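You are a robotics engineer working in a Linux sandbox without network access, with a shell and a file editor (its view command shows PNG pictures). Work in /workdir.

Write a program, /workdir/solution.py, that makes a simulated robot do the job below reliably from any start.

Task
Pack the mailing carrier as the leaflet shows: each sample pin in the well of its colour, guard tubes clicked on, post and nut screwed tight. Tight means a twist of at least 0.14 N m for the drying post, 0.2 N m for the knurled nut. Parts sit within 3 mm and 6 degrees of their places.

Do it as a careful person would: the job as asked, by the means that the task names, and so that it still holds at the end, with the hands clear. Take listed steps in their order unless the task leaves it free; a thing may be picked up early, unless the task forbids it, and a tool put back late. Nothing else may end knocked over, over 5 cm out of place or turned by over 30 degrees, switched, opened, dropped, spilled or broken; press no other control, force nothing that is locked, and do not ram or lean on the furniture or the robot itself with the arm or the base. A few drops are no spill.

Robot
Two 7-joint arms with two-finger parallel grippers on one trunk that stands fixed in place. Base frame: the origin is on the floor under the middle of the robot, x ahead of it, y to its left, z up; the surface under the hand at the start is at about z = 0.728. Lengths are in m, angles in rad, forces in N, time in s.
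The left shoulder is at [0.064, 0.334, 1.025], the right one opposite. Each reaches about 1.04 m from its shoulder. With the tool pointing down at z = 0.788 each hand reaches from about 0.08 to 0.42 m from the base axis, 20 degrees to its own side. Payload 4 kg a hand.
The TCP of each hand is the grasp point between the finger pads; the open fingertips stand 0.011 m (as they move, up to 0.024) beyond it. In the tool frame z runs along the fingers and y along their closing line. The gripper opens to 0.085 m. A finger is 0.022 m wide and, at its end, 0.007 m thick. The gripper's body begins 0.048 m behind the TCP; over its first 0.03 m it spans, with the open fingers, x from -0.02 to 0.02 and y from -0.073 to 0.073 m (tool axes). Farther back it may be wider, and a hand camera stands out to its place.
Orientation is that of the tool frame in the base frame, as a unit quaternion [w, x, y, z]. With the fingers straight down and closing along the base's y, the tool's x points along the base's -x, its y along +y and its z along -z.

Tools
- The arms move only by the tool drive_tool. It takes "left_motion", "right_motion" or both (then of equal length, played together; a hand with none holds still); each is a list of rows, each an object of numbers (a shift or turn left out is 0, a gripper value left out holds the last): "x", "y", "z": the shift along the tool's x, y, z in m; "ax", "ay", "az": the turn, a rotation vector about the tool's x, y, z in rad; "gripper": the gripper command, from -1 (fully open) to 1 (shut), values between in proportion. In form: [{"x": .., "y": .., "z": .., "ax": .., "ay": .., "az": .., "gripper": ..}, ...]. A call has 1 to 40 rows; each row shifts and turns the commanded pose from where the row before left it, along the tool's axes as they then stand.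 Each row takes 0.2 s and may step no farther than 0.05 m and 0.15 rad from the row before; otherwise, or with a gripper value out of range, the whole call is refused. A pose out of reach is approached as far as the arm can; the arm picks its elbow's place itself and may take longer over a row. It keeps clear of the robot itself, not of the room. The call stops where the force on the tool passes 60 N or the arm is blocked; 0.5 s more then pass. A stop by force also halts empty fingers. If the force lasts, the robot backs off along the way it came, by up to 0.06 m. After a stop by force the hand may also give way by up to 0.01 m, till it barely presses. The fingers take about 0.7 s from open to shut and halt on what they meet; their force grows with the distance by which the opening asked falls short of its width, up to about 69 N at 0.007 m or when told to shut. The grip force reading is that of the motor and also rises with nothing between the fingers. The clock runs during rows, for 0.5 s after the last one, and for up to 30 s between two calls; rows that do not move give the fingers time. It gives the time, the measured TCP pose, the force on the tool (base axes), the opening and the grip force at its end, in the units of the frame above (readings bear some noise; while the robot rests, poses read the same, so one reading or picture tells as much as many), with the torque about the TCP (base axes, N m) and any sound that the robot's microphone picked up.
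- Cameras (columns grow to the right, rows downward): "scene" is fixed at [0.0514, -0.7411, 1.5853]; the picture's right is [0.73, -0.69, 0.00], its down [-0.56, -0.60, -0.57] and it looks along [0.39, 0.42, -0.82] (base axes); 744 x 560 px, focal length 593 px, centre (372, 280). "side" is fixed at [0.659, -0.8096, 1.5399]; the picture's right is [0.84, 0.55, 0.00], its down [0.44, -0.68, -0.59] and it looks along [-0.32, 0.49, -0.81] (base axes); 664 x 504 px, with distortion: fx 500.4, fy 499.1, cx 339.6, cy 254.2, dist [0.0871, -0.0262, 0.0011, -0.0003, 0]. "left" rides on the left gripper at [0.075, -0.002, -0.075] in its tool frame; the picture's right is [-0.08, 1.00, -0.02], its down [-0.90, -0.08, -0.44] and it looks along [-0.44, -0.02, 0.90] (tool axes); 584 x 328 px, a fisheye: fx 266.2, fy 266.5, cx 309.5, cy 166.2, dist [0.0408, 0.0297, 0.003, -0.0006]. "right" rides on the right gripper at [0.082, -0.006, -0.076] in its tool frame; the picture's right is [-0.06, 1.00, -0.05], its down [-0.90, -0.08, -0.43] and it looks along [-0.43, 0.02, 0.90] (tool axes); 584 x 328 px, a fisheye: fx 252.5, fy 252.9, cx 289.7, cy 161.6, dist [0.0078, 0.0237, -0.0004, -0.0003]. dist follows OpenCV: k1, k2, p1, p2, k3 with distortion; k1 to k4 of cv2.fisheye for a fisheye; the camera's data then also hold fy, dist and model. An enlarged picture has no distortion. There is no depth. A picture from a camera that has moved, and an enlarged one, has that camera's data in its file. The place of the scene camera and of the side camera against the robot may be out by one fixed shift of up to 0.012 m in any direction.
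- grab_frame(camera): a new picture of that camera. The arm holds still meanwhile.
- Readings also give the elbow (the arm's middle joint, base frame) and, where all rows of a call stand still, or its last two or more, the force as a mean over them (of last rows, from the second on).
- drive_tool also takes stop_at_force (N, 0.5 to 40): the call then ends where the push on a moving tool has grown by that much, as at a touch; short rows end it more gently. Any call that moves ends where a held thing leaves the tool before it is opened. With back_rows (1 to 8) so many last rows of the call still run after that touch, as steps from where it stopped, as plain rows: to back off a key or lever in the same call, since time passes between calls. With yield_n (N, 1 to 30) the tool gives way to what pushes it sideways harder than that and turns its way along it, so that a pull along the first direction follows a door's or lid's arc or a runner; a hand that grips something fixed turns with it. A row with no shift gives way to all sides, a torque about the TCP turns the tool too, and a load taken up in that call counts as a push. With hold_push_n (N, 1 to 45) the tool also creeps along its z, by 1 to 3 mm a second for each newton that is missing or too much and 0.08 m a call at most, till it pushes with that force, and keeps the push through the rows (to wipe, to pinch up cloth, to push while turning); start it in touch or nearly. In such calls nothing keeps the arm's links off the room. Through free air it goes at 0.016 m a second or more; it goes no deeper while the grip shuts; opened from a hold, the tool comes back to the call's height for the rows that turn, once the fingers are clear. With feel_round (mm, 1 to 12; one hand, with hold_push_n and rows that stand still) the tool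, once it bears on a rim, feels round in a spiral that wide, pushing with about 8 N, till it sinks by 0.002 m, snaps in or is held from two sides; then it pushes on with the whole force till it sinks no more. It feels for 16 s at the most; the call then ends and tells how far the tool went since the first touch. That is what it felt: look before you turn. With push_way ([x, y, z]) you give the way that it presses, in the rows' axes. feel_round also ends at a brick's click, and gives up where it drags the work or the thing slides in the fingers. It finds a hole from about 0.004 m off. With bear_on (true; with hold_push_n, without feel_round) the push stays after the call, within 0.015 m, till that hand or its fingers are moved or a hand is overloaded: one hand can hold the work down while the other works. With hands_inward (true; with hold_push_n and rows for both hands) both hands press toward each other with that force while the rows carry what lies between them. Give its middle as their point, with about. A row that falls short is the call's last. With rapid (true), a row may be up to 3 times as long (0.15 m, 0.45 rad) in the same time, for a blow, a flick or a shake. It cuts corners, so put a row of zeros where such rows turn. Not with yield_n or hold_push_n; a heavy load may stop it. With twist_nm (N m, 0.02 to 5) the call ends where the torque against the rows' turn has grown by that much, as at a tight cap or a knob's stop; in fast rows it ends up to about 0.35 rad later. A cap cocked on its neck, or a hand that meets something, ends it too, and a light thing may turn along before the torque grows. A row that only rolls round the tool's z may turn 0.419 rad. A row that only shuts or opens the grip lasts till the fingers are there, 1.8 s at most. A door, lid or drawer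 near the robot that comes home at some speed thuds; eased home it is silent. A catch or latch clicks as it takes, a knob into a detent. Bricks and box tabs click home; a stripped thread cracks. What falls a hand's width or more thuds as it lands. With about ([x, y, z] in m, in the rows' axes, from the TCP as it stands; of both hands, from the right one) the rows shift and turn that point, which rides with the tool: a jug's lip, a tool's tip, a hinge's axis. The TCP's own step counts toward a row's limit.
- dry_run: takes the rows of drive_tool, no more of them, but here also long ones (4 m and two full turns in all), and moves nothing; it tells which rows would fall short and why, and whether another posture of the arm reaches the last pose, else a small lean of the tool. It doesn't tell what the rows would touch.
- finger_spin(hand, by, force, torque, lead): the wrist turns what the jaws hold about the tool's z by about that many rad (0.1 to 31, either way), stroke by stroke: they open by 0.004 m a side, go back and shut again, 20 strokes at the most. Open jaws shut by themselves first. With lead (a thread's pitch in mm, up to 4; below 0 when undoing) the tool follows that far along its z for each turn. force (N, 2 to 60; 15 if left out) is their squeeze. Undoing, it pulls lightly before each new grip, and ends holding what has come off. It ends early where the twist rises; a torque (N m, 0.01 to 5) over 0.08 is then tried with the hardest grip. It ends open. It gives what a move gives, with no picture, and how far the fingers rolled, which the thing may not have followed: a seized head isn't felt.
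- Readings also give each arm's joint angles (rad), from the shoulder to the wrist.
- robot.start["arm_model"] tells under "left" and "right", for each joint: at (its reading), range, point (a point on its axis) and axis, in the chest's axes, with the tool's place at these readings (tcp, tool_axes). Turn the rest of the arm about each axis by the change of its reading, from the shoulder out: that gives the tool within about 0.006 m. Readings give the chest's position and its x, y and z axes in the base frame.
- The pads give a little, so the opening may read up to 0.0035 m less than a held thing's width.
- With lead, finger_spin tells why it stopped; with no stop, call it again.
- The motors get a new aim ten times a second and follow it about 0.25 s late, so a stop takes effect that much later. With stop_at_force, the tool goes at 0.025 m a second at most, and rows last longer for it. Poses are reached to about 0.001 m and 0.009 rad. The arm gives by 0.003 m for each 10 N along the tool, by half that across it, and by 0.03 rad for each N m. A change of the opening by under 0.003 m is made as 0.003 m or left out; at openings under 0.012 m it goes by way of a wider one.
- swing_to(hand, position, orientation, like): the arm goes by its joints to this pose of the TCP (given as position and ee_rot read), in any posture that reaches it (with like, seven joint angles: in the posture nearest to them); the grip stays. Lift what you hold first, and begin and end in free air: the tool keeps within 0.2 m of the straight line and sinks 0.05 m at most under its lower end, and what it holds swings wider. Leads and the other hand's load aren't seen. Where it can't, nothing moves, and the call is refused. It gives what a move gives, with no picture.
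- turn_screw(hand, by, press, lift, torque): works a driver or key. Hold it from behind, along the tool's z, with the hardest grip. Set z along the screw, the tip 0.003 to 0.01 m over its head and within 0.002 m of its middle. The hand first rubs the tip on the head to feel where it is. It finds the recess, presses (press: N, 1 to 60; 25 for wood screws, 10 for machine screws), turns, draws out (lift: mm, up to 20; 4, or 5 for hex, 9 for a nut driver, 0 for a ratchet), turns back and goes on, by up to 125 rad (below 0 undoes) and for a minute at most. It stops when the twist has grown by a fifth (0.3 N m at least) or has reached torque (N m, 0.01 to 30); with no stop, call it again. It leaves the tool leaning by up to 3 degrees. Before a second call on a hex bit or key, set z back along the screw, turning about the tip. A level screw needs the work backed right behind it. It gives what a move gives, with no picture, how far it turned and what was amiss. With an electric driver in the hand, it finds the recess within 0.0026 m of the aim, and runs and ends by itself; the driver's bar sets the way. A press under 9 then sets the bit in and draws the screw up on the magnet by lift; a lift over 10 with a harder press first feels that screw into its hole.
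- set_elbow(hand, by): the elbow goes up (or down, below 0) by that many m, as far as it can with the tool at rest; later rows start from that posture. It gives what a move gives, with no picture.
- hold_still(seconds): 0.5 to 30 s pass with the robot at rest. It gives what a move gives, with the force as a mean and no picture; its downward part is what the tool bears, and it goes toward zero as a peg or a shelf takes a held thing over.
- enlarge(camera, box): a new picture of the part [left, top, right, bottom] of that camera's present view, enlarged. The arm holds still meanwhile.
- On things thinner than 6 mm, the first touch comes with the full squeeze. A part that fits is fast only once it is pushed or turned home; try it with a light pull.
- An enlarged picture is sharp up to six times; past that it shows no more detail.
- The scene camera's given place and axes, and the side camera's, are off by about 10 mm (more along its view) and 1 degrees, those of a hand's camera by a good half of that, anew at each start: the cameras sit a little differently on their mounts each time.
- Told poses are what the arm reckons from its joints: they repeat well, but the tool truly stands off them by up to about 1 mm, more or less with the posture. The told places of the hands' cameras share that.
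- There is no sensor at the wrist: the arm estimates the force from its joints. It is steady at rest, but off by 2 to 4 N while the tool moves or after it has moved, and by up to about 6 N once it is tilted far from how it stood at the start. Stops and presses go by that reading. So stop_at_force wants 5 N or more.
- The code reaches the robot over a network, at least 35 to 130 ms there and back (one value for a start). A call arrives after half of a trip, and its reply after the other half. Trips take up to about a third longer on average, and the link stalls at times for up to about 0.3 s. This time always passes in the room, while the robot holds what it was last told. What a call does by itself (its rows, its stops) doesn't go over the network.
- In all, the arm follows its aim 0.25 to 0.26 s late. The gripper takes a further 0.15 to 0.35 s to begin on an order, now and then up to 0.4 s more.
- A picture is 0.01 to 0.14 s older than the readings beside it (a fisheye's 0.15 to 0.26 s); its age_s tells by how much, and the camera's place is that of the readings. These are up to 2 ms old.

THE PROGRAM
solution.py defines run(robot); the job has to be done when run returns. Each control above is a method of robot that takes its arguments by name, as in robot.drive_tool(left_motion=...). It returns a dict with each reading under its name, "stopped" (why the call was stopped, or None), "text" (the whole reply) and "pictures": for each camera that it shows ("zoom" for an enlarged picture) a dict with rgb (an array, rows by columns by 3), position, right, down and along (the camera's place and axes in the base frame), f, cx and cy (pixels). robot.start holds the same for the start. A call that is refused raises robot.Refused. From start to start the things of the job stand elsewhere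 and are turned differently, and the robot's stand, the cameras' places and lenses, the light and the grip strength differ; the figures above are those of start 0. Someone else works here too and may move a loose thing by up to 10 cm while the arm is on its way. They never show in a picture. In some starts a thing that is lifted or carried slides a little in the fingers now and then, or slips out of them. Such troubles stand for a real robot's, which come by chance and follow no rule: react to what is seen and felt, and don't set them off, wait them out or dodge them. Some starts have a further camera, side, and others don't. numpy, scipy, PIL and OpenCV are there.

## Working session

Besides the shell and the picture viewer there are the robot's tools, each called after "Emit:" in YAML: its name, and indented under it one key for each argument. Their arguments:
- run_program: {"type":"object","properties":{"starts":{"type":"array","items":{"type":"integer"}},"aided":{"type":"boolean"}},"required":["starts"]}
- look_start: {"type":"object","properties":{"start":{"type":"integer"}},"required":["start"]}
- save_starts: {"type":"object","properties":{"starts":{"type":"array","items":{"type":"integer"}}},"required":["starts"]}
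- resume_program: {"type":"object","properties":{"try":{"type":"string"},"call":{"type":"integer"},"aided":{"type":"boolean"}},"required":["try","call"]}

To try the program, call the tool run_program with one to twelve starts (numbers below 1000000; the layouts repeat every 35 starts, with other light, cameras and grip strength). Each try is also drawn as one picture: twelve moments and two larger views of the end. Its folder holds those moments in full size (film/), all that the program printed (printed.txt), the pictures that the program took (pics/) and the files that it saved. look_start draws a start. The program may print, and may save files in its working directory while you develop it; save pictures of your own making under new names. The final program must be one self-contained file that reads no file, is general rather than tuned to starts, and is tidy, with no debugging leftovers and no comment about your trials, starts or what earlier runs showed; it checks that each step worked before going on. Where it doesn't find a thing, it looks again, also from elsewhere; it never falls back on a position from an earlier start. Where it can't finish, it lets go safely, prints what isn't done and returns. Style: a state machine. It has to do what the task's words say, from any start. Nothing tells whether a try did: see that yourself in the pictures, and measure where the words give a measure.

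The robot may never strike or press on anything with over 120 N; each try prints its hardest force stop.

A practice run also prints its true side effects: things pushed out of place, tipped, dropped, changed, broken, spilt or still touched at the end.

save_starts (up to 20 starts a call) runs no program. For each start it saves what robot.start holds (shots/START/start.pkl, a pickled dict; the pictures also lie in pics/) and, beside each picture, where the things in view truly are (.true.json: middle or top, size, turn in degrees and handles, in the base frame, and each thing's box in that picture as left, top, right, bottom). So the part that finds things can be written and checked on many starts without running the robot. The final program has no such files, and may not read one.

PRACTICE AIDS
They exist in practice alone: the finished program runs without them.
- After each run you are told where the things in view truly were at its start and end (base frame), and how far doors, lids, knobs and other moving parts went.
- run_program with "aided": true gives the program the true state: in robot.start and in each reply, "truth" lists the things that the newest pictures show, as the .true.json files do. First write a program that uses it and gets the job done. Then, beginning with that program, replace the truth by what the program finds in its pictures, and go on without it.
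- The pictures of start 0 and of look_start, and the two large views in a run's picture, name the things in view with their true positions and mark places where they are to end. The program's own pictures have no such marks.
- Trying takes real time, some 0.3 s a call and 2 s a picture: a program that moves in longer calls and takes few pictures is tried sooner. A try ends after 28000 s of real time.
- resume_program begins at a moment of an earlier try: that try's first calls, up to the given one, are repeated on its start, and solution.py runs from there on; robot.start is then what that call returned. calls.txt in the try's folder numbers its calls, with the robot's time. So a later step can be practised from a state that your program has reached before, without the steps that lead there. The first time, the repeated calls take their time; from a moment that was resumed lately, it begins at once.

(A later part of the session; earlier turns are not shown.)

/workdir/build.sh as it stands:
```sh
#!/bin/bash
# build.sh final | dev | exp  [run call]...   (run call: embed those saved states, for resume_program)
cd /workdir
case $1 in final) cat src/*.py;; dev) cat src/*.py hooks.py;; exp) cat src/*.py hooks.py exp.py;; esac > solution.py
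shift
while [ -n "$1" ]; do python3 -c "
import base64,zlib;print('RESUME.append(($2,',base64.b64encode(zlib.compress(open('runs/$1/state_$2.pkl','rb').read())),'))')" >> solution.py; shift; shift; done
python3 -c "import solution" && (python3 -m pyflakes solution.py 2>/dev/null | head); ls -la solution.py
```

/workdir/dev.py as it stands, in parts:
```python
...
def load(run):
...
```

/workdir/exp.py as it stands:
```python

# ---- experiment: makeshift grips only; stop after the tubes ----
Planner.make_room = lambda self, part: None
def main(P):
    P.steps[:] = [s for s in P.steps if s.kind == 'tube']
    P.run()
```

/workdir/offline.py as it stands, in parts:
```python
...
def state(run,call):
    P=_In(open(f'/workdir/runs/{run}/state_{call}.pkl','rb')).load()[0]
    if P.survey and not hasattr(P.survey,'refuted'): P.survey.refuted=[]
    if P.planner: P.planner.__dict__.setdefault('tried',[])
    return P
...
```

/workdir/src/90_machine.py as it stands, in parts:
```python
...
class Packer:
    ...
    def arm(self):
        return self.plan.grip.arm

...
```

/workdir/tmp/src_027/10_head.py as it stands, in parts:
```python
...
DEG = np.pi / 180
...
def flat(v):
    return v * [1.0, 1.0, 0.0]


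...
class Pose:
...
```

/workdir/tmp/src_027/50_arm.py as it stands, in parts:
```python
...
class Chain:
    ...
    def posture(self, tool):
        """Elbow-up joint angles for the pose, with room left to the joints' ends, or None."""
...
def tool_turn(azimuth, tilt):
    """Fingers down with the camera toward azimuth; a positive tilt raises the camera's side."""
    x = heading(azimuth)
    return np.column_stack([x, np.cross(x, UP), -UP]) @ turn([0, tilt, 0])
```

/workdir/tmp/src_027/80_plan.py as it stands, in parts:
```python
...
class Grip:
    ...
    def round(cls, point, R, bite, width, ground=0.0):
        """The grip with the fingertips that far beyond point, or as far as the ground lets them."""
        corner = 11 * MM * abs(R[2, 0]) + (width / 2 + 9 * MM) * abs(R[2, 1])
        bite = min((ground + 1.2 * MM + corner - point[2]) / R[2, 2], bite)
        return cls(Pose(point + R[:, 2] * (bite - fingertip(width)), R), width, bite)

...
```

```bash
cd /workdir && cat src/50_arm.py && cat hooks.py && cat offline.py && cat tmp/randplan.py
```

```text
# ---------------------------------------------------------------------------------------------
# The arms
# ---------------------------------------------------------------------------------------------

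class Chain:
    """An arm reduced to shoulder, elbow and wrist: close enough to plan postures with."""

    LOW = np.array([-1.9, -0.6, -3.0, 0.36, -1.4, -1.9, -2.45])
    HIGH = np.array([1.5, 2.05, 3.0, 2.35, 1.4, 1.9, 2.45])

    def __init__(self, model, chest):
        link, points, axes = Pose(np.array(chest), np.eye(3)), [], []
        for angle, point, axis in zip(model["at"], np.array(model["point"]), np.array(model["axis"])):
            points.append(link.outward(point))
            axes.append(link.R @ unit(axis))
            link = link.turned(turn(-angle * axes[-1]), points[-1])
        stretched = link @ Pose(np.array(model["tcp"]), np.array(model["tool_axes"]).T)
        self.axes = np.round(axes)
        self.signs = self.axes.sum(axis=1)
        self.shoulder = flat(points[0]) + UP * points[1][2]
        self.links = np.diff([points[1][2], points[3][2], points[5][2], stretched.p[2]])
        self.stretched = Rotation.from_matrix(stretched.R).as_matrix()
        self.failed_postures = []

    def forward(self, joints):
        p, R = self.shoulder, np.eye(3)
        for index, (angle, axis) in enumerate(zip(joints, self.axes)):
            R = R @ turn(angle * axis)
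            if index % 2:
                p = p + R[:, 2] * self.links[index // 2]
        return Pose(p, R @ self.stretched)

    def joint_path(self, start, goal, count):
        """Joint angles from start to goal. The wrist bends over to its other side untwisted, or it would flip."""
        path = np.linspace(start, goal, count)
        if start[5] * goal[5] < 0:
            low, high = sorted((start, goal), key=lambda joints: joints[5])
            twist = np.interp(path[:, 5], [low[5], low[5] / 3, high[5] / 3, high[5]], [low[4], 0, 0, high[4]])
            limit = max(self.HIGH[6], abs(start[6]))
            path[:, 6] = np.clip(path[:, 6] + (path[:, 4] - twist) * np.cos(path[:, 5]), -limit, limit)
            path[:, 4] = twist
        return path

    def posture(self, tool):
        """Elbow-up joint angles for the pose, with room left to the joints' ends, or None."""
        upper, fore, hand = self.links
        wrist = tool.p - hand * tool.axis - self.shoulder
        span = length(wrist)
        bend = (span ** 2 - upper ** 2 - fore ** 2) / (2 * upper * fore)
        if abs(bend) > 1:
            return None
        swing, elbow = azimuth_of(wrist), np.arccos(bend)
        lean = np.arccos(wrist[2] / span) - np.arctan2(fore * np.sin(elbow), upper + fore * bend)
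        rest = (turn(UP * swing) @ turn([0, lean + elbow, 0])).T @ tool.R @ self.stretched.T
        side = np.copysign(1, rest[0, 2])
        joints = self.signs * [swing, lean, 0, elbow, azimuth_of(side * rest[:, 2]),
                               side * np.arccos(np.clip(rest[2, 2], -1, 1)),
                               np.arctan2(side * rest[2, 1], -side * rest[2, 0])]
        locked = abs(joints[5]) < 0.35 and abs(joints[4]) > 0.9
        return None if locked or (joints < self.LOW).any() or (joints > self.HIGH).any() else joints

    def strain(self, *tools):
        """How awkward the poses are for the arm; infinite when one is out of reach."""
        worst = 0.0
        for tool in tools:
            joints = self.posture(tool)
            if joints is None or any(np.abs(joints - failed).max() < 0.3 for failed in self.failed_postures):
                return np.inf
            share = (2 * joints - self.LOW - self.HIGH) / (self.HIGH - self.LOW)
            worst = max(worst, float((share ** 6).sum()))
        return worst


class Arm:
    """One arm with its gripper and camera."""

    def __init__(self, robot, side):
        self.robot, self.side = robot, side
        self.chain = Chain(robot.start["arm_model"][side], robot.start["chest position"])
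        self.lens = robot.start["pictures"][side]
        self.aim = self.load = self.in_hand = None
        self.pressing, self.sounds = False, ""
        self.note(robot.start)
        self.mounts = [self.tool.inverse() @ camera_pose(self.lens)]
        self.told_mount = self.mounts[0]
        self.correction = Pose(np.zeros(3), np.eye(3))

    @property
    def mount(self):
        """Where the camera truly sits in the tool frame."""
        return self.told_mount @ self.correction

    @property
    def tangled(self):
        """Whether the upper arm or the forearm has turned over."""
        return np.abs(self.joints[[2, 4]]).max() > 1.8

    def boxes(self, opening=None):
        return hand_boxes(self.opening if opening is None else opening, self.mount.p)

    def note(self, reply):
        """Takes in a reply's readings. The commanded pose is not told, so it is tracked from them."""
        position, quaternion, joints, force, moment, self.opening, self.squeeze = (
            np.array(reply[f"{self.side}_{name}"]) for name in
            ("position", "ee_rot", "joint angles", "force", "moment", "opening", "finger_force"))
        self.reply, self.joints, self.force, self.moment = reply, joints, force, moment
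        self.tool = Pose(position, Rotation.from_quat(np.roll(quaternion, -1)).as_matrix())
        on_track = (self.aim is not None and length(self.aim.p - position) < 1.8 * MM
                    and length(turn_vector(self.aim.R.T @ self.tool.R)) < 0.014)
        self.aim = self.aim.toward(self.tool, 0.35) if on_track else self.tool
        self.sounds += "".join(line for line in reply["text"].splitlines() if "heard" in line)
        self.settled = False
        return reply

    def settle(self):
        if not self.settled:
            self.note(self.command("hold_still", seconds=0.5))
            self.settled = True

    def command(self, name, **arguments):
        try:
            return getattr(self.robot, name)(**arguments)
        except self.robot.Refused as refusal:
            raise Setback(f"{name} was refused: {refusal}") from refusal

    def drive(self, rows, **options):
        """Plays the rows. Returns whether they all ran."""
        for first in range(0, len(rows), 40):
            chunk = rows[first:first + 40]
            reply = self.command("drive_tool", **{f"{self.side}_motion": chunk}, **options)
            for row in chunk:
                self.aim = self.aim @ Pose(np.array([row.get(k, 0.0) for k in ("x", "y", "z")]),
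                                           turn([row.get(k, 0.0) for k in ("ax", "ay", "az")]))
            self.note(reply)
            if reply["stopped"] or "out of reach" in reply["text"]:
                return False
        return True

    def rows_through(self, poses, step, turn_step=0.14):
        """Evenly paced rows along the line from the commanded pose through the poses."""
        poses = [self.aim, *poses]
        marks = np.cumsum([0] + [max(length(b.p - a.p) / step, length(turn_vector(a.R.T @ b.R)) / turn_step,
                                     1e-6) for a, b in itertools.pairwise(poses)])
        places = np.interp(np.linspace(0, marks[-1], int(np.ceil(marks[-1])) + 1), marks, range(len(poses)))
        stops = [poses[i].toward(poses[i + 1], place - i)
                 for place, i in zip(places, np.minimum(places.astype(int), len(poses) - 2))]
        steps = (a.inverse() @ b for a, b in itertools.pairwise(stops))
        return [dict(zip(("x", "y", "z", "ax", "ay", "az"), map(float, [*s.p, *turn_vector(s.R)])))
                for s in steps]

    def move(self, *poses, step=0.03, **options):
        return self.drive(self.rows_through(poses, step), **options)

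    def rise(self, height, step=0.03):
        if not self.move(self.aim.shifted(UP * height), step=step) and self.reply["stopped"]:
            raise Setback(self.reply["stopped"])

    def rows_round(self, point, angles, turn_step=0.14):
        """Rows that turn the hand round the plumb line through point, clockwise from above, to these angles."""
        return self.rows_through([self.aim.swung(angle, point) for angle in angles], 0.01, turn_step)

    def press(self, push, rows=(), **options):
        """Presses straight down with that force, plays the rows and reads the load at rest."""
        self.pressing = True
        self.drive([{}] * 4 + list(rows) + [{}] * 2, hold_push_n=push, push_way=(-self.tool.R[2]).tolist(), **options)

    def feel_in(self):
        self.press(12, feel_round=3)

    def ease_off(self):
        """Takes the push off; else the hand would lunge once the fingers open."""
        if self.pressing:
            self.press(4)
            self.pressing = False

    def swing(self, pose):
        """Goes to the pose by the joints, into the plain posture. Returns whether the robot would."""
        quaternion = np.roll(Rotation.from_matrix(pose.R).as_quat(), 1)
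        try:
            self.note(self.robot.swing_to(hand=self.side, position=pose.p.tolist(), orientation=quaternion.tolist(),
                                          like=self.chain.posture(pose).tolist()))
        except self.robot.Refused:
            return False
        return True

    def lift_elbow(self):
        if abs(self.joints[2]) > 0.5:
            self.note(self.command("set_elbow", hand=self.side, by=0.3))

    @staticmethod
    def grip_row(opening):
        return {"gripper": float(np.clip(1 - 2 * opening / WIDE_OPEN, -1, 1))}

    def grip(self, opening):
        self.drive([self.grip_row(opening)])

    def look(self, point, radius):
        """An enlarged picture of the ball around point, or None if the camera does not see it."""
        self.settle()
        ray = (self.tool @ self.mount).inward(point)
        aside = np.tan(np.arcsin(min(radius / length(ray), 0.8))) * heading(around(12))
        rim = lens_pixels(self.lens, (aside + UP) @ turn_onto(UP, unit(ray)).T)
        size = np.array(self.lens["rgb"].shape[1::-1])
        low, high = np.clip(rim.min(axis=0), 0, size), np.clip(rim.max(axis=0), 0, size)
        if angle_between(ray, UP) > 58 * DEG or (high - low).min() < 0.4 * np.ptp(rim, axis=0).min():
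            return None
        half = np.maximum((high - low) / 2, size[0] / 12)
        middle = np.clip((low + high) / 2, half, size - half)
        box = [int(round(edge)) for edge in (*(middle - half), *(middle + half))]
        data = self.command("enlarge", camera=self.side, box=box)["pictures"]["zoom"]
        self.mounts.append(self.tool.inverse() @ camera_pose(data))
        self.told_mount = self.told_mount.toward(self.mounts[-1], 1 / len(self.mounts))
        return self.posed(data, self.opening)

    def posed(self, data, opening):
        told = camera_pose(data)
        return Picture(data, told @ self.correction, told @ self.told_mount.inverse(),
                       self.boxes(opening)[:9])

    def drawn_back(self, azimuth, reach):
        """The pose high over the table, fingers down, that far from the shoulder."""
        return Pose(flat(self.chain.shoulder) + reach * heading(azimuth) + UP * (ROUGH_TABLE_HEIGHT + 0.33),
                    tool_turn(azimuth, 0.0))

    def viewpoint(self, point, azimuth, tilt, distance, aside=0.0):
        """The tool pose that shows point clear of the fingers, aside rad off the picture's middle."""
        R = tool_turn(azimuth + azimuth_of(point - self.chain.shoulder), tilt)
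        return Pose(point - R @ self.mount.outward(turn([0.18, aside, 0]) @ UP * distance), R)


def tool_turn(azimuth, tilt):
    """Fingers down with the camera toward azimuth; a positive tilt raises the camera's side."""
    x = heading(azimuth)
    return np.column_stack([x, np.cross(x, UP), -UP]) @ turn([0, tilt, 0])




# ---- dev hooks ----
import pickle, time, traceback
np.set_printoptions(precision=4, suppress=True, linewidth=200)
PICS = []
_look = Arm.look
def _logged_look(self, point, radius):
    pic = _look(self, point, radius)
    if pic is not None:
        d = {k: v for k, v in pic.data.items() if k != 'rgb'}
        PICS.append(dict(n=self.robot.last_zoom, side=self.side, data=d, cam=(pic.camera.p, pic.camera.R), tool=(pic.tool.p, pic.tool.R), opening=float(self.opening), point=point, radius=radius,
                         by=[f.name for f in traceback.extract_stack()[-5:-1]]))
        pic.n = self.robot.last_zoom
    return pic
Arm.look = _logged_look
class Spy:
    def __init__(s, robot):
        s._r = robot; s.start = robot.start; s.Refused = robot.Refused; s.n = 0; s.t = 0; s.real = {}; s.log = open('spy.txt', 'w'); s.last_zoom = 0; s.truth = robot.start.get('truth')
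    def __getattr__(s, name):
        def call(**kw):
            t = time.time(); s.n += 1
            try: r = getattr(s._r, name)(**kw)
            except s.Refused as e:
                print(s.n, name, 'REFUSED', e, file=s.log, flush=True); raise
            s.real[name] = s.real.get(name, 0) + time.time() - t; s.t = r.get('time', s.t)
            if r.get('truth'): s.truth = r['truth']
            if 'zoom' in r['pictures']: s.last_zoom += 1
            h = kw.get('hand') or kw.get('camera') or ('left' if 'left_motion' in kw else 'right')
            by = [f.name for f in traceback.extract_stack()[-7:-2] if f.name not in ('drive', 'move', '_logged_look', 'wrapper', 'run', 'main', 'settle', 'go', '<module>', '_run_code')][-3:]
            args = {k: (len(v) if k.endswith('motion') else v) for k, v in kw.items() if k not in ('hand', 'camera', 'like', 'orientation')}
            if h + '_position' in r:
                extra = [l for l in r['text'].split('\n') if not l.startswith(('left_', 'right_', 'chest', 'time', 'truth')) and 'joints allow' not in l]
                info = f"p {r[h+'_position']} F {r[h+'_force']} M {r[h+'_moment']} w {r[h+'_opening']} {r[h+'_finger_force']} q {np.round(r[h+'_joint angles'],1).tolist()} {extra or ''}"
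            else: info = f'pic {s.last_zoom}'
            print(s.n, s.t, '/'.join(by), name, h[0], args, info, file=s.log, flush=True)
            return r
        return call
def finish_dev(robot, t0, extra=None):
    pickle.dump((PICS, extra), open('pics.pkl', 'wb'))
    print('real', round(time.time() - t0), {k: round(v) for k, v in robot.real.items()}, 'cpu', round(time.process_time()))

SPY = None
def DEBUG(*a):
    print('   #', *[np.round(x, 2) if isinstance(x, (float, np.ndarray, np.floating)) else x for x in a], file=SPY.log, flush=True)
FITS = []
_fit_pose = fit_pose
def fit_pose(picture, shape, guess, play, axes=np.eye(3), **kw):
    f = _fit_pose(picture, shape, guess, play, axes, **kw)
    st = [x.name for x in traceback.extract_stack()]
    if 'scan' not in st and 'spot_carrier' not in st and picture is not None:
        by = [n for n in st if hasattr(Packer, n)][-1]
        d = (f.pose.outward(shape.middle) - guess.outward(shape.middle)) @ axes / MM
        if all(g['n'] != picture.n or g['support'] < f.support - 0.03 for g in FITS[-30:]):
            DEBUG('fit', by, 'pic', picture.n, 'sup', f.support, 'shown', f.shown, 'moved', d, 'deg', angle_between(f.pose.axis, guess.axis) / DEG)
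        FITS.append(dict(n=picture.n, by=by, lathes=[(l.outside, l.bore, l.at) for l in shape.lathes], pose=(f.pose.p, f.pose.R), guess=(guess.p, guess.R), support=f.support))
    return f
_plan = Planner.plan
def _logged_plan(self, part, *a):
    t = time.process_time(); p = _plan(self, part, *a)
    DEBUG('plan', part.kind, part.well, np.round(part.middle * 1e3), part.pose.axis, p and f"{p.grip.arm.side} tilt {round(np.arcsin(p.grip.tool.R[2,0]) / DEG)} w {round(p.grip.opening * 1e3)} cost {p.grip.cost:.1f} {p.cost:.1f} to {np.round(p.goal.p, 3).tolist()}", 'cpu', time.process_time() - t)
    return p
Planner.plan = _logged_plan
_scan = Survey.scan
def scan(self, *a):
    def names(): return {(p.kind[0:2] + str('' if p.well is None else p.well), bool(p.support), tuple(np.round(p.middle * 1e3).astype(int).tolist()), round(p.support, 2)) for p in self.cell.parts}
    def only(A, B): return [(x[0], x[2], x[3]) for x in A if not any(x[:2] == y[:2] and length(np.subtract(x[2], y[2])) < 8 for y in B)]
    A = names(); _scan(self, *a); B = names()
    if only(A, B) or only(B, A): DEBUG('scan pic', SPY.last_zoom, 'gone', only(A, B), 'new', only(B, A), 'missing', self.missing())
Survey.scan = scan
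import sys
def _after(name, log):
    inner = getattr(Packer, name)
    def wrapper(self, *a):
        r = inner(self, *a); log(self, r, sys._getframe(1)); return r
    wrapper.__name__ = name; setattr(Packer, name, wrapper)
def _off(P): return (P.plan.part.pose.p - P.seat(P.plan.step)) / MM
_after('fasten', lambda P, r, f: DEBUG('inserted', P.plan.part.kind, _off(P)))
_after('measure_fitted', lambda P, r, f: DEBUG('fitted', P.plan.part.kind, _off(P), angle_between(P.plan.part.pose.axis, UP) / DEG, 'carrier', P.cell.carrier.pose.p / MM, azimuth_of(P.cell.carrier.pose.R[:, 0]) / DEG, P.cell.carrier.support))
_after('idle_twist', lambda P, r, f: DEBUG('idle []', r))
_after('measure_carrier', lambda P, r, f: f.f_code.co_name == 'tighten' and DEBUG('twist', f.f_locals['twists'][0], 'dragged', angle_between(f.f_locals['before'], P.cell.carrier.pose.R[:, 0]) / DEG, 'slid', f.f_locals['slips'], 'push', f.f_locals['push']))
_sb = Setback.__init__
def _sb_init(self, text):
    DEBUG('SETBACK', text); Exception.__init__(self, f'[{SPY.n}] {text}')
Setback.__init__ = _sb_init
import io
class _Out(pickle.Pickler):
    def persistent_id(s, o):
        if isinstance(o, Spy): return 'SPY'
        if isinstance(o, type) and globals().get(o.__name__) is o and o.__module__ == Pose.__module__: return o.__name__
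class _In(pickle.Unpickler):
    def persistent_load(s, k): return globals()[k]
def _keep(name):
    inner = getattr(Packer, name)
    def state(self):
        if SPY.n: _Out(open(f'state_{SPY.n}.pkl', 'wb')).dump((self, name))
        if SPY.t > LIMIT: raise RuntimeError('time limit')
        DEBUG('STATE', name)
        return inner(self)
    state.__name__ = name
    setattr(Packer, name, state)
for _n in ('approach', 'align', 'recover'): _keep(_n)
LIMIT, RESUME = 3600, []
def run(robot):
    global SPY
    t0 = time.time(); SPY = Spy(robot)
    if RESUME:
        import base64, zlib
        r = robot.hold_still(seconds=0.5)
        n, (P, name) = min(((n, _In(io.BytesIO(zlib.decompress(base64.b64decode(b)))).load()) for n, b in RESUME),
                           key=lambda x: sum(length(a.tool.p - r[a.side + '_position']) for a in x[1][0].cell.arms))
        SPY.n = n + 1
        P.find_base = getattr(P, name); P.cell.__dict__.setdefault('caution', {}); P.survey.__dict__.setdefault('refuted', []); P.planner.__dict__.setdefault('tried', []); P.plan.grip.__dict__.setdefault('bite', 0.004)
    else: P = Packer(SPY)
    try: main(P)
    except Exception: print(traceback.format_exc())
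    c = P.cell
    print('sim', SPY.t, 'calls', SPY.n, end=' ')
    finish_dev(SPY, t0, P.survey and dict(scale=P.planner.mm / MM, base=(c.carrier.pose.p, c.carrier.pose.R), table=c.table, fits=FITS, edges=P.survey.edges, sheet=P.survey.sheet,
        hues=list(P.survey.hues.values()), parts=[(p.kind, p.well, p.pose.p, p.pose.R) for p in c.parts], free=P.planner.free_places))
def main(P): P.run()
exec(open('/workdir/dev.py').read())
import io
def DEBUG(*a): pass
SPY=None
class _In(pickle.Unpickler):
    def persistent_load(s, k): return globals()[k]
def states(run): return sorted(int(f.split('_')[-1][:-4]) for f in glob.glob(f'/workdir/runs/{run}/state_*.pkl'))
def state(run,call):
    P=_In(open(f'/workdir/runs/{run}/state_{call}.pkl','rb')).load()[0]
    if P.survey and not hasattr(P.survey,'refuted'): P.survey.refuted=[]
    if P.planner: P.planner.__dict__.setdefault('tried',[])
    return P
def call_of(run,n):
    for l in open(f'/workdir/runs/{run}/spy.txt'):
        if ' enlarge ' in l and l.rstrip().endswith(f'pic {n}'): return int(l.split()[0])
_meta={}
def pic_of(run,n):
    if run not in _meta: _meta[run]=pickle.load(open(f'/workdir/runs/{run}/pics.pkl','rb')), sorted(glob.glob(f'/workdir/runs/{run}/pics/*_zoom.png'),key=lambda f:int(os.path.basename(f).split('_')[0]))
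    (P,x),files=_meta[run]; m=next(m for m in P if m['n']==n)
    d=dict(m['data']); d['rgb']=np.array(Image.open(files[n-1]).convert('RGB')); cam,tool=Pose(*m['cam']),Pose(*m['tool'])
    pic=Picture(d,cam,tool,hand_boxes(m['opening'],tool.inward(cam.p))[:9]); pic.meta=m; pic.n=n
    return pic
def scene(run,n):
    """picture n with the last saved state before it"""
    c=call_of(run,n); S=states(run); P=state(run,max([s for s in S if s<=c] or S[:1])); pic=pic_of(run,n)
    return P,pic,next(a for a in P.cell.arms if a.side==pic.meta['side'])
def crop(pic,items,point,radius,text='',size=350):
    px=pic.pixel_size(point); up=size/(2*radius/px); im=draw(pic,items,'',up); u=np.round(pic.pixels(point)*up).astype(int)
    im=cv2.copyMakeBorder(im,size,size,size,size,0)[u[1]+size//2:u[1]+size//2+size,u[0]+size//2:u[0]+size//2+size].copy()
    cv2.putText(im,text,(5,20),0,0.6,(0,0,0),4); cv2.putText(im,text,(5,20),0,0.6,(255,255,0),1); return im
def map_of(P,size=600,marks=()):
    c=P.cell; x=dict(base=(c.carrier.pose.p,c.carrier.pose.R),sheet=P.survey.sheet,edges=P.survey.edges,scale=P.planner.mm/MM,parts=[(p.kind,p.well,p.pose.p,p.pose.R) for p in c.parts])
    im=draw_map(x,size); B=c.carrier.pose.p; uv=lambda p:(int(size*.43-(p[1]-B[1])*size),int(size*.5-(p[0]-B[0])*size))
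    for p in P.planner.free_places: cv2.drawMarker(im,uv(p),(255,255,255),0,7)
    for p,col in marks: cv2.circle(im,uv(p),2,col,-1)
    return im
exec(open('/workdir/offline.py').read())
L=pickle.load(open('tmp/layouts.pkl','rb')); N=int(sys.argv[1])
def tag(p): return f"{p.part.kind[0]}{p.grip.arm.side[0].upper()}{np.arcsin(p.grip.tool.R[2,0])/DEG:.0f}"+('M' if p.grip.cost>MAKESHIFT else '')
for k in map(int,sys.argv[2:]):
    rng=np.random.default_rng(k); res={}
    for it in range(N):
        P=state(*L[k]); cell=P.cell; P.survey.inspect=lambda *a:None; P.survey.missing=lambda:0
        kind=['tube','tube','pin','nut','washer'][it%5]; B=cell.carrier.pose.p; al=P.survey.along*np.sign(P.survey.along[1]); ah=np.cross(al,UP)
        work=np.array([p.middle for p in cell.parts]); cand=[p for p in cell.parts if p.kind==kind]
        if not cand: continue
        part=cand[0]; mine=next(s for s in P.steps if s.sort==part.sort)
        obs=cKDTree(flat(np.vstack([cell.clutter,cell.carrier.skin]+[p.skin for p in cell.parts if p.kind in('cover','post','nut','washer') and p is not part])))
        for _ in range(999):
            u=rng.uniform(((work-B)@al).min()-.02,((work-B)@al).max()); v=rng.uniform(-.1,.18); spot=B+u*al+v*ah
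            R=turn_onto(UP,heading(rng.uniform(0,6.28))) if kind=='tube' else np.eye(3); part.pose=part.shape.resting(R,spot)
            g=obs.query(flat(part.skin))[0].min(); sheet=((P.survey.sheet-B)@ah).min()
            d=min(length(flat(spot-a.chain.shoulder)) for a in cell.arms)
            onplate=depth_within(cell.clutter[length(flat(cell.clutter-spot))<.09],spot,3)>0.02
            if g>0.015 and v<sheet-.035 and d<0.9 and not onplate and (d>0.7 or g<0.04) and length(spot-B)>0.09: break
        for st in list(P.steps):
            if st is mine or (st.kind!=kind and [s.kind for s in P.steps].index(st.kind)>P.steps.index(mine)): continue
            o=next((p for p in cell.parts if p.sort==st.sort and p is not part),None)
            if o: P.planner.note_place(o.footing); cell.parts.remove(o)
            cell.carrier.shape=cell.carrier.shape.joined(P.survey.shapes[st.kind],st.seat); P.steps.remove(st)
        out=[]; t0=time.time()
        while len(out)<6:
            try: P.choose()
            except Setback as e: out.append('FAIL'); break
            pl=P.plan; out.append(tag(pl)); P.planner.note_place(pl.part.footing)
            if pl.step: break
            pl.part.pose=pl.goal@pl.grip.tool.inverse()@pl.part.pose
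        s=' '.join(out); key='FAIL' if 'FAIL' in s or len(out)==6 else 'room' if any(o[0]!=kind[0] for o in out) else 'M' if 'M' in s else 'ok'
        res[key]=res.get(key,0)+1
        if key=='FAIL' or time.time()-t0>25: print('  ',k,it,kind,'uv',round(u,3),round(v,3),'sheet',round(sheet,3),'gap',round(g,3),'d',round(d,2),s,round(time.time()-t0),'s',flush=True)
    print(k,res,flush=True)
```

```bash
cd /workdir && ls runs | tail -15 && cat runs/028_start34/printed.txt | head -40 && ls shots | head -50 && ls tmp | head -100
```

```text
027_start124
027_start125
027_start126
027_start127
028_start24
028_start25
028_start26
028_start27
028_start28
028_start29
028_start30
028_start31
028_start32
028_start33
028_start34
choose: there is no tube that can be taken
choose: there is no tube that can be taken
choose: there is no tube that can be taken
choose: there is no tube that can be taken
choose: there is no tube that can be taken
not done: tube, tube, tube, tube, tube, tube, post, cover, washer, nut
0
1
10
11
2
3
4
5
6
7
8
9
40_search_old.py
a.png
a.py
a.txt
b.py
b.txt
cal.pkl
cal0.npy
cal4l.npy
cal4r.npy
closetubes.pkl
clusters.pkl
e1.py
e2.py
e3.py
e4.py
e5.py
e6.py
exp_screw.py
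f24.png
final_028.py
fits.png
g.py
layouts.pkl
layouts.png
m.png
m.py
m1.py
m2.png
maps.png
n.py
nuts.pkl
pre0.pkl
pre1.pkl
pre10.pkl
pre11.pkl
pre2.pkl
pre3.pkl
pre4.pkl
pre5.pkl
pre6.pkl
pre7.pkl
pre8.pkl
pre9.pkl
q.py
r1.pkl
r2.pkl
ra.txt
randplan.py
rb.txt
relief1.npy
relief10.npy
relief3.npy
relief8.npy
s1.txt
s2.txt
scanlog0.pkl
scanlog6.pkl
scene0.pkl
scene1.pkl
scene10.pkl
scene11.pkl
scene2.pkl
scene3.pkl
scene4.pkl
scene5.pkl
scene6.pkl
scene7.pkl
scene8.pkl
scene9.pkl
sq.py
src_015
src_017
src_021
src_025
src_027
t10.py
t11.py
t12.py
t13.py
t14.py
t15.py
t16.py
t20.py
t21.py
t22.py
t23.py
t24.py
t25.py
t26.py
t27.py
t28.py
t29.py
t30.py
t6.py
t7.py
t8.py
t9.py
td0.txt
td1.txt
```

```bash
cd /workdir && cat src/75_survey.py
```

```text
# ---------------------------------------------------------------------------------------------
# Keeping track of the loose parts
# ---------------------------------------------------------------------------------------------

class Survey:
    """Looks for the loose parts and maps the table round them."""

    HEIGHT, PITCH, TILE = 0.43, 0.23, 0.085

    def __init__(self, cell, shapes, hues, steps):
        self.cell, self.shapes, self.hues, self.steps = cell, shapes, hues, steps
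        self.edges, self.eyes = np.empty((2, 0, 3))
        self.sheet, self.along = np.empty((0, 3)), np.array([0.0, 1.0, 0.0])
        self.mapped, self.refuted = [], []
        self.fallen = set()

    def doubts(self, part):
        """How often a close look has shown nothing where that part seems to be."""
        return sum(other.kind == part.kind and other.pose.axis @ part.pose.axis > 0.9
                   and near_any(other.middle, [part.middle], 8 * MM) for other in self.refuted)

    def shortfall(self, sort):
        return (sum(step.sort == sort for step in self.steps)
                - sum(part.sort == sort for part in self.cell.parts if part.support and self.doubts(part) < 2))

    def missing(self):
        return sum(max(self.shortfall(sort), 0) for sort in {step.sort for step in self.steps})

    def astray(self, kind):
        """Whether a part of that kind has been lost, so that it may rest anywhere and in any way."""
        return kind in self.fallen or any(part.kind == kind and not part.support for part in self.cell.parts)

    def identify(self, arm, picture, kind, fit):
        """The part that a fit stands for, or None if its outline, colour or place is not that kind's."""
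        if fit.support < (0.5 if fit.pose.lying and kind != "cover" else 0.6) or fit.shown < 0.35:
            return None
        shape, carrier = self.shapes[kind], self.cell.carrier
        if kind == "nut" and not fit.pose.lying:
            fit = fit_collar(picture, shape, fit)
        hue, saturation = tint(picture, shape, fit.pose, shape.skin)
        own_hue, palest, deepest = COLOURS[kind]
        if not palest <= saturation <= deepest or (own_hue is not None and hue_gap(hue, own_hue) > 20):
            return None
        if palest and paint_evidence(picture, shape, fit.pose, hue, saturation) < 0.72:
            return None
        if kind == "tube" and fit.support < PLAIN_SUPPORT and not tube_like(picture, shape, fit.pose):
            return None
        well = int(hue_gap(hue, self.hues[arm]).argmin()) if kind == "pin" else None
        part = Part(kind, shape, fit.pose, well, fit.support)
        aboard = self.cell.aboard(part)
        if aboard and not (part.footing[2] < self.highest_rest(kind, well) and carrier.bears(part)):
            return None
        if kind != "tube" or fit.pose.lying:
            return part
        mouth = mouth_evidence(picture, shape, fit.pose) > 0.028
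        if fit.pose.upright:
            return None if mouth else part
        # A tube's mouth is a bare ring, so anything else that fits in its place is the likelier.
        return replace(part, support=0.5 + 0.1 * fit.support) if mouth and not aboard else None

    def highest_rest(self, kind, well=None):
        """The level up to which a part that is still wanted may have come to rest on the carrier."""
        return self.cell.table + max((step.seat[2] + (HANDLING[kind].entry + 5) * MM for step in self.steps
                                      if step.kind == kind and well in (None, step.well)), default=0.0)

    def examine(self, arm, picture, part):
        """A known part as the picture shows it, or None if it is not there."""
        fit = fit_resting(picture, part.shape, part.pose, thorough=True, screens=[self.cell.carrier])
        return self.identify(arm, picture, part.kind, fit)

    def stances(self, kind):
        if not self.astray(kind):
            return [LYING if kind == "tube" else STANDING]
        return [STANDING, LYING, TIPPED if kind == "cover" else LEANING] + [UPSIDE_DOWN] * (kind == "tube")

    def finds(self, arm, picture, kind, ground, half, likely):
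        """The parts of that kind that rest in the square round ground, in places that are likely."""
        shape = self.shapes[kind]
        for turns in self.stances(kind):
            for _, guess in likely_poses(picture, shape, turns, ground, half)[:25]:
                if likely(Part(kind, shape, guess)):
                    measure = fit_lying_tube if kind == "tube" and guess.lying else fit_resting
                    fit = measure(picture, shape, guess, screens=[self.cell.carrier])
                    if fit and fit.shown > 0.6:
                        yield self.identify(arm, picture, kind, fit)

    def discover(self, arm, picture, kind, centre, half):
        """The parts of that kind in the square round centre: on the table or, if astray, on the carrier."""
        sheet, carrier = cKDTree(self.sheet), self.cell.carrier

        def in_the_open(part):
            sight = np.linspace(part.middle, picture.camera.p, 80)
            return (sheet.query(sight)[0].min() > 8 * MM and not carrier.envelops(sight, 0.0).any()
                    and (self.astray(kind) or not carrier.overlaps(part)))

        ground = flat(centre) + UP * self.cell.table
        yield from self.finds(arm, picture, kind, ground + UP * (0.012 if kind == "post" else 0.004), half, in_the_open)
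        if self.astray(kind) and np.abs(ground - carrier.pose.p).max() < half + carrier.shape.radius:
            top = self.highest_rest(kind) - ground[2]
            for level in np.arange(0.01, top, 0.005) if kind == "cover" else np.arange(0.02, top, 0.01)[-6:]:
                yield from self.finds(arm, picture, kind, ground + UP * level, half, carrier.bears)

    def close_finds(self, arm, part):
        """What a close look shows in a part's place: the part itself, whose height is in doubt, or its like."""
        picture = arm.look(part.middle, part.shape.reach + 0.02)
        if picture:
            for rise in sorted(range(-12, 13, 4), key=abs):
                yield self.examine(arm, picture, replace(part, pose=part.pose.shifted(UP * rise * MM)))
            yield from self.discover(arm, picture, part.kind, part.middle, 0.025)

    def confirm(self, arm, part):
        """Measures a part from close by. Returns what stands in its place, or None."""
        finds = []
        for find in filter(None, self.close_finds(arm, part)):
            finds.append(find)
            if find.support > 0.75:
                break
        found, part.support = max(finds, key=lambda find: find.support, default=None), 0.0
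        if found:
            self.cell.parts = [other for other in self.cell.parts
                               if other is not part and not found.overlaps(other)] + [found]
            self.refuted = [other for other in self.refuted if not found.overlaps(other)]
        else:
            self.refuted.append(part)
        return found

    def in_plain_view(self, picture, part):
        return picture.shows(part.skin[::7]).mean() + self.cell.share_in_view(part, picture.camera.p) > 1.9

    def scan(self, arm, centre, half):
        """Looks at the square round centre, and brings the list of parts up to date."""
        picture = arm.look(flat(centre) + UP * (self.cell.table + 0.02), 1.25 * half + 0.015)
        if picture is None:
            return
        known = [part for part in self.cell.parts
                 if np.abs(flat(part.middle - centre)).max() < half - 0.01 and self.in_plain_view(picture, part)]
        finds = [self.examine(arm, picture, part) for part in known]
        for kind in {step.kind for step in self.steps}:
            finds += self.discover(arm, picture, kind, centre, half)
        for part in known:
            part.support = 0.0
        for find in sorted(filter(None, finds), key=lambda find: -find.support):
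            self.note(find, picture.camera.p)
        self.cell.parts = [part for part in self.cell.parts if part.support or self.shortfall(part.sort) > 0]
        self.redraw()

    def note(self, find, eye):
        """Enters a find, unless a better one in its place or on its line of sight explains what was seen."""
        sunk = max(self.cell.table - find.footing[2], 0.0)
        find.pose = find.pose.shifted(on_level(eye, find.middle, find.middle[2] + sunk) - find.middle)
        sight = find.middle + unit(eye - find.middle) * np.arange(-0.12, 0.12, 0.003)[:, None]
        parts = self.cell.parts
        twins = [part for part in parts if part.kind == find.kind and length(part.middle - find.middle) < 0.016]
        clashing = [part for part in parts if part.overlaps(find)]
        in_line = [part for part in parts if part.kind != "cover" and part.envelops(sight, -1 * MM).any()]
        if all(rival.support < find.support for rival in twins or clashing + in_line):
            for part in clashing:
                part.support = 0.0
            self.cell.parts = [part for part in parts if part not in twins] + [find]

    def redraw(self):
        """Makes the map of the clutter: all edges that are no part's, and the whole leaflet."""
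        for part in (self.cell.carrier, *self.cell.parts):
            levels = np.linspace(part.skin[:, 2].min(), part.skin[:, 2].max(), 9)[:, None, None]
            sights = on_level(self.eyes, self.edges, levels)
            foreign = ~part.envelops(sights, 5 * MM).any(axis=0)
            self.edges, self.eyes = self.edges[foreign], self.eyes[foreign]
        self.cell.clutter = np.vstack([self.edges[self.edges[:, 2] > self.cell.table + 4 * MM], self.sheet])

    def map_from(self, arm, centre, half):
        """Takes two small steps aside, and adds to the map what the three views show."""
        pictures, home = [arm.look(centre, half)], arm.aim
        for side in (-30 * DEG, 30 * DEG):
            arm.move(home.shifted(0.07 * heading(azimuth_of(arm.chain.shoulder - home.p) + side)))
            pictures.append(arm.look(centre, half))
        if all(pictures):
            points = relief(pictures, centre, half)
            self.edges = np.vstack([self.edges, points])
            self.eyes = np.vstack([self.eyes, np.broadcast_to(pictures[0].camera.p, points.shape)])
            self.redraw()
            self.sheet, self.along = leaflet_sheet(self.edges, self.cell.table) or (self.sheet, self.along)
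            self.redraw()

    def stations(self, centre, shift):
        """Places in front of the leaflet to look down on, nearest to centre first."""
        ahead = np.cross(self.along, UP) * np.sign(self.along[1])
        base = flat(self.cell.carrier.pose.p) + UP * self.cell.table
        places = [base + self.PITCH * ((across + shift) * self.along + (row + shift) * ahead)
                  for across in range(-2, 3) for row in (0, -1, -2)]
        return sorted((place for place in places if place[0] > 0.12),
                      key=lambda place: np.hypot((place - centre) @ self.along, 1.5 * (place - centre) @ ahead))

    def agenda(self):
        """The looks to take for what is missing: where it was last seen, then farther and farther off."""
        carrier = self.cell.carrier.pose.p
        leads = [part.middle for part in self.cell.parts if not part.support]
        centre = leads[0] if leads else carrier - [0.08, 0, 0]
        close = [partial(self.inspect, lead, None) for lead in leads]
        if near_any(carrier, leads, 0.16):
            close += [partial(self.inspect, carrier + aside, None) for aside in 0.04 * heading(around(3))]
        places = (*leads, *self.stations(centre, 0.0), *self.stations(centre, 0.5))
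        return close + [partial(self.visit, place) for place in places]

    def visit(self, place):
        """Looks over the wide ground round place, and maps it if that is not yet done."""
        place = flat(place) + UP * self.cell.table
        arm = self.cell.look_down(place, self.HEIGHT)
        if arm:
            for corner in heading(around(4) + 45 * DEG):
                self.scan(arm, place + corner * self.TILE * np.sqrt(2), self.TILE + 0.01)
            if not near_any(place, self.mapped, 0.17):
                self.map_from(arm, place, 0.24)
                self.mapped.append(place)

    def inspect(self, place, arm):
        """Looks closely at the ground round place, with that arm if it can."""
        if not near_any(place, self.mapped, 0.17):
            self.visit(place)
        ground = flat(place) + UP * self.cell.table
        arm = self.cell.look_down(ground, 0.3, arm) or self.cell.look_down(ground, 0.4, arm)
        if arm:
            self.scan(arm, place, 0.09)
```

Emit:
save_starts:
  starts: [34,69,104,139,1014,1049,1084,1119]

```text
shots/34: start.pkl, pics/000_scene.true.json, pics/000_right.true.json, pics/000_left.true.json, pics/000_side.true.json
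shots/69: start.pkl, pics/000_scene.true.json, pics/000_right.true.json, pics/000_left.true.json, pics/000_side.true.json
shots/104: start.pkl, pics/000_scene.true.json, pics/000_right.true.json, pics/000_left.true.json, pics/000_side.true.json
start 139: the simulator could not run this start; take another
shots/1014: start.pkl, pics/000_scene.true.json, pics/000_right.true.json, pics/000_left.true.json, pics/000_side.true.json
shots/1049: start.pkl, pics/000_scene.true.json, pics/000_right.true.json, pics/000_left.true.json, pics/000_side.true.json
shots/1084: start.pkl, pics/000_scene.true.json, pics/000_right.true.json, pics/000_left.true.json, pics/000_side.true.json
start 1119: the simulator could not run this start; take another
```

```bash
cd /workdir && ./build.sh dev && cat > tmp/reach.py <<'E'
exec(open('/workdir/offline.py').read())
L=pickle.load(open('tmp/layouts.pkl','rb')); print(L)
P=state(*L[0]); arm=P.cell.arms[0]; ch=arm.chain
print(ch.links, ch.shoulder)
for z in (0.02,0.06,0.10,0.14,0.18,0.22,0.26):
    row=[]
    for tilt in (0,7,10,14,20,30,40):
        d=max([d for d in np.arange(0.3,1.1,0.005) if ch.posture(Pose(flat(ch.shoulder)+[d,0,0.728+z],tool_turn(0,tilt*DEG))) is not None],default=0)
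        row.append(round(d,3))
    print(z,row)
E
python3 tmp/reach.py; head -30 dev.py
```

```text
-rw-r--r-- 1 agent agent 118715 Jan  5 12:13 solution.py
{3: ('015_start38', 140), 4: ('016_start39', 329), 6: ('015_start41', 198), 7: ('015_start42', 357), 8: ('015_start43', 147), 9: ('015_start44', 153), 0: ('015_start35', 180), 1: ('015_start36', 120), 2: ('015_start37', 280), 5: ('015_start40', 262), 10: ('015_start45', 147), 11: ('015_start46', 116), 12: ('017_start12', 145), 13: ('017_start13', 290), 14: ('017_start14', 141), 15: ('017_start15', 116), 16: ('017_start16', 146), 17: ('017_start17', 143), 18: ('017_start18', 119), 19: ('017_start19', 145), 20: ('017_start20', 116), 21: ('017_start21', 116), 22: ('017_start22', 130), 23: ('017_start23', 144)}
[0.421 0.314 0.31 ] [ 0.06  -0.33   1.025]
0.02 [np.float64(0.72), np.float64(0.76), np.float64(0.775), np.float64(0.795), np.float64(0.825), np.float64(0.875), np.float64(0.92)]
0.06 [np.float64(0.715), np.float64(0.755), np.float64(0.77), np.float64(0.795), np.float64(0.825), np.float64(0.875), np.float64(0.92)]
0.1 [np.float64(0.71), np.float64(0.75), np.float64(0.765), np.float64(0.79), np.float64(0.82), np.float64(0.87), np.float64(0.92)]
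0.14 [np.float64(0.705), np.float64(0.745), np.float64(0.76), np.float64(0.78), np.float64(0.815), np.float64(0.865), np.float64(0.915)]
0.18 [np.float64(0.695), np.float64(0.735), np.float64(0.75), np.float64(0.77), np.float64(0.805), np.float64(0.86), np.float64(0.91)]
0.22 [np.float64(0.685), np.float64(0.72), np.float64(0.74), np.float64(0.76), np.float64(0.795), np.float64(0.85), np.float64(0.9)]
0.26 [np.float64(0.67), np.float64(0.705), np.float64(0.725), np.float64(0.745), np.float64(0.78), np.float64(0.84), np.float64(0.89)]
import glob, pickle, sys, time
for _f in sorted(glob.glob('/workdir/src/*.py')): exec(compile(open(_f).read(), _f, 'exec'))
from montage import montage
np.set_printoptions(precision=3,suppress=True,linewidth=200)
def draw(pic, items, text='', up=1):
    im=cv2.resize((255*(pic.rgb/255.)**0.7).astype(np.uint8),None,fx=up,fy=up,interpolation=cv2.INTER_CUBIC)
    for shape,pose in items:
        fin=max(0.3*MM/pic.pixel_size(pose.p),1.5)
        m=match_edges(pic,shape,pose,(),fin)
        if m is None: continue
        for u,o,d in zip(pic.pixels(m[0]),m[2],m[3]):
            cv2.circle(im,tuple(np.round(((u+.5)*up-.5)*16).astype(int).tolist()),14,(0,255,0) if d>0 and abs(o)<0.6 else (255,0,255),-1,cv2.LINE_AA,4)
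    cv2.putText(im,text,(5,24),0,0.8,(0,0,0),4); cv2.putText(im,text,(5,24),0,0.8,(255,255,0),2)
    return im
from PIL import Image
import os
def load(run):
    if isinstance(run,int): run='/workdir/runs/'+('006_start1' if run==1 else f'007_start{run}')
    P,extra=pickle.load(open(run+'/pics.pkl','rb'))
    files=sorted(glob.glob(run+'/pics/*_zoom.png'),key=lambda f:int(os.path.basename(f).split('_')[0]))
    out=[]
    for m in P:
        if m['n']>len(files): break
        d=dict(m['data']); d['rgb']=np.array(Image.open(files[m['n']-1]).convert('RGB'))
        cam,tool=Pose(*m['cam']),Pose(*m['tool'])
        pic=Picture(d,cam,tool,hand_boxes(m['opening'],tool.inward(cam.p))[:9]); pic.meta=m; pic.n=m['n']; pic.file=files[m['n']-1]
        out.append(pic)
    return out,extra
def draw_map(x, size=520):
    B=x['base'][0]; im=np.zeros((size,size,3),np.uint8); k=size*1.0
```

```bash
cd /workdir && python3 - <<'E'
import json,glob,numpy as np
for s in (34,69,104,1014,1049,1084):
    seen={}
    for f in glob.glob(f'shots/{s}/pics/*.true.json'):
        d=json.load(open(f))
        for t in (d if isinstance(d,list) else d.get('things',d)):
            seen[t['name']]=t
    out=[]
    for n,t in seen.items():
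        p=t.get('middle') or t.get('top')
        if p is None: continue
        d=min(np.hypot(p[0]-.06,p[1]-y) for y in (.33,-.33))
        if any(k in n for k in ('base','cover','post','washer','nut','leaflet')): out.append(f"{n[:14]} {np.round(p,3).tolist()} d={d:.3f}")
    print(s,*out,sep='\n   ')
E
```

```text
34
69
104
1014
1049
1084
```

```bash
cd /workdir && head -c 900 shots/34/pics/000_scene.true.json
```

```text
{"time_s": 0.0, "things": [{"name": "carrier base", "centre": [0.709, -0.008, 0.738], "size": [0.141, 0.141, 0.033], "yaw": -81.0, "tilt": 0, "foot_top_z": [0.722, 0.755], "box": [430, 257, 512, 310]}, {"name": "red sample pin", "centre": [0.383, -0.002, 0.744], "size": [0.023, 0.023, 0.045], "yaw": 46.0, "tilt": 0, "foot_top_z": [0.722, 0.767], "box": [283, 254, 295, 274]}, {"name": "yellow sample pin", "centre": [0.42, 0.141, 0.744], "size": [0.023, 0.023, 0.045], "yaw": 112.0, "tilt": 0, "foot_top_z": [0.722, 0.767], "box": [320, 215, 332, 237]}, {"name": "green sample pin", "centre": [0.345, 0.065, 0.744], "size": [0.023, 0.023, 0.045], "yaw": -157.0, "tilt": 0, "foot_top_z": [0.722, 0.767], "box": [272, 231, 285, 254]}, {"name": "blue sample pin", "centre": [0.6, -0.085, 0.744], "size": [0.023, 0.023, 0.045], "yaw": 85.0, "tilt": 0, "foot_top_z": [0.722, 0.767], "box": [396, 285, 41
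```

```bash
cd /workdir && python3 - <<'E'
import json,glob,numpy as np
for s in (34,69,104,1014,1049,1084):
    seen={}
    for f in glob.glob(f'shots/{s}/pics/*.true.json'):
        for t in json.load(open(f))['things']: seen[t['name']]=t
    out=[]
    for n,t in seen.items():
        p=t['centre']
        d=min(np.hypot(p[0]-.06,p[1]-y) for y in (.33,-.33))
        if any(k in n for k in ('base','cover','post','washer','nut')): out.append(f"{n.split()[-1]} {np.round(p[:2],2).tolist()} d={d:.3f}")
    print(s,*out,sep=' | ')
E
```

```text
34 | base [0.71, -0.01] d=0.724 | cover [0.86, -0.18] d=0.811 | washer [0.55, -0.09] d=0.547 | post [0.6, 0.19] d=0.559
69 | base [0.71, -0.01] d=0.724 | cover [0.86, -0.18] d=0.811 | washer [0.55, -0.09] d=0.547 | post [0.6, 0.19] d=0.559
104 | base [0.71, -0.01] d=0.724 | cover [0.86, -0.18] d=0.811 | washer [0.55, -0.09] d=0.547 | post [0.6, 0.19] d=0.559
1014 | base [0.71, -0.01] d=0.724 | cover [0.86, -0.18] d=0.811 | washer [0.55, -0.09] d=0.547 | post [0.6, 0.19] d=0.559
1049 | base [0.71, -0.01] d=0.724 | cover [0.86, -0.18] d=0.811 | washer [0.55, -0.09] d=0.547 | post [0.6, 0.19] d=0.559
1084 | base [0.71, -0.01] d=0.724 | cover [0.86, -0.18] d=0.811 | washer [0.55, -0.09] d=0.547 | post [0.6, 0.19] d=0.559
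```

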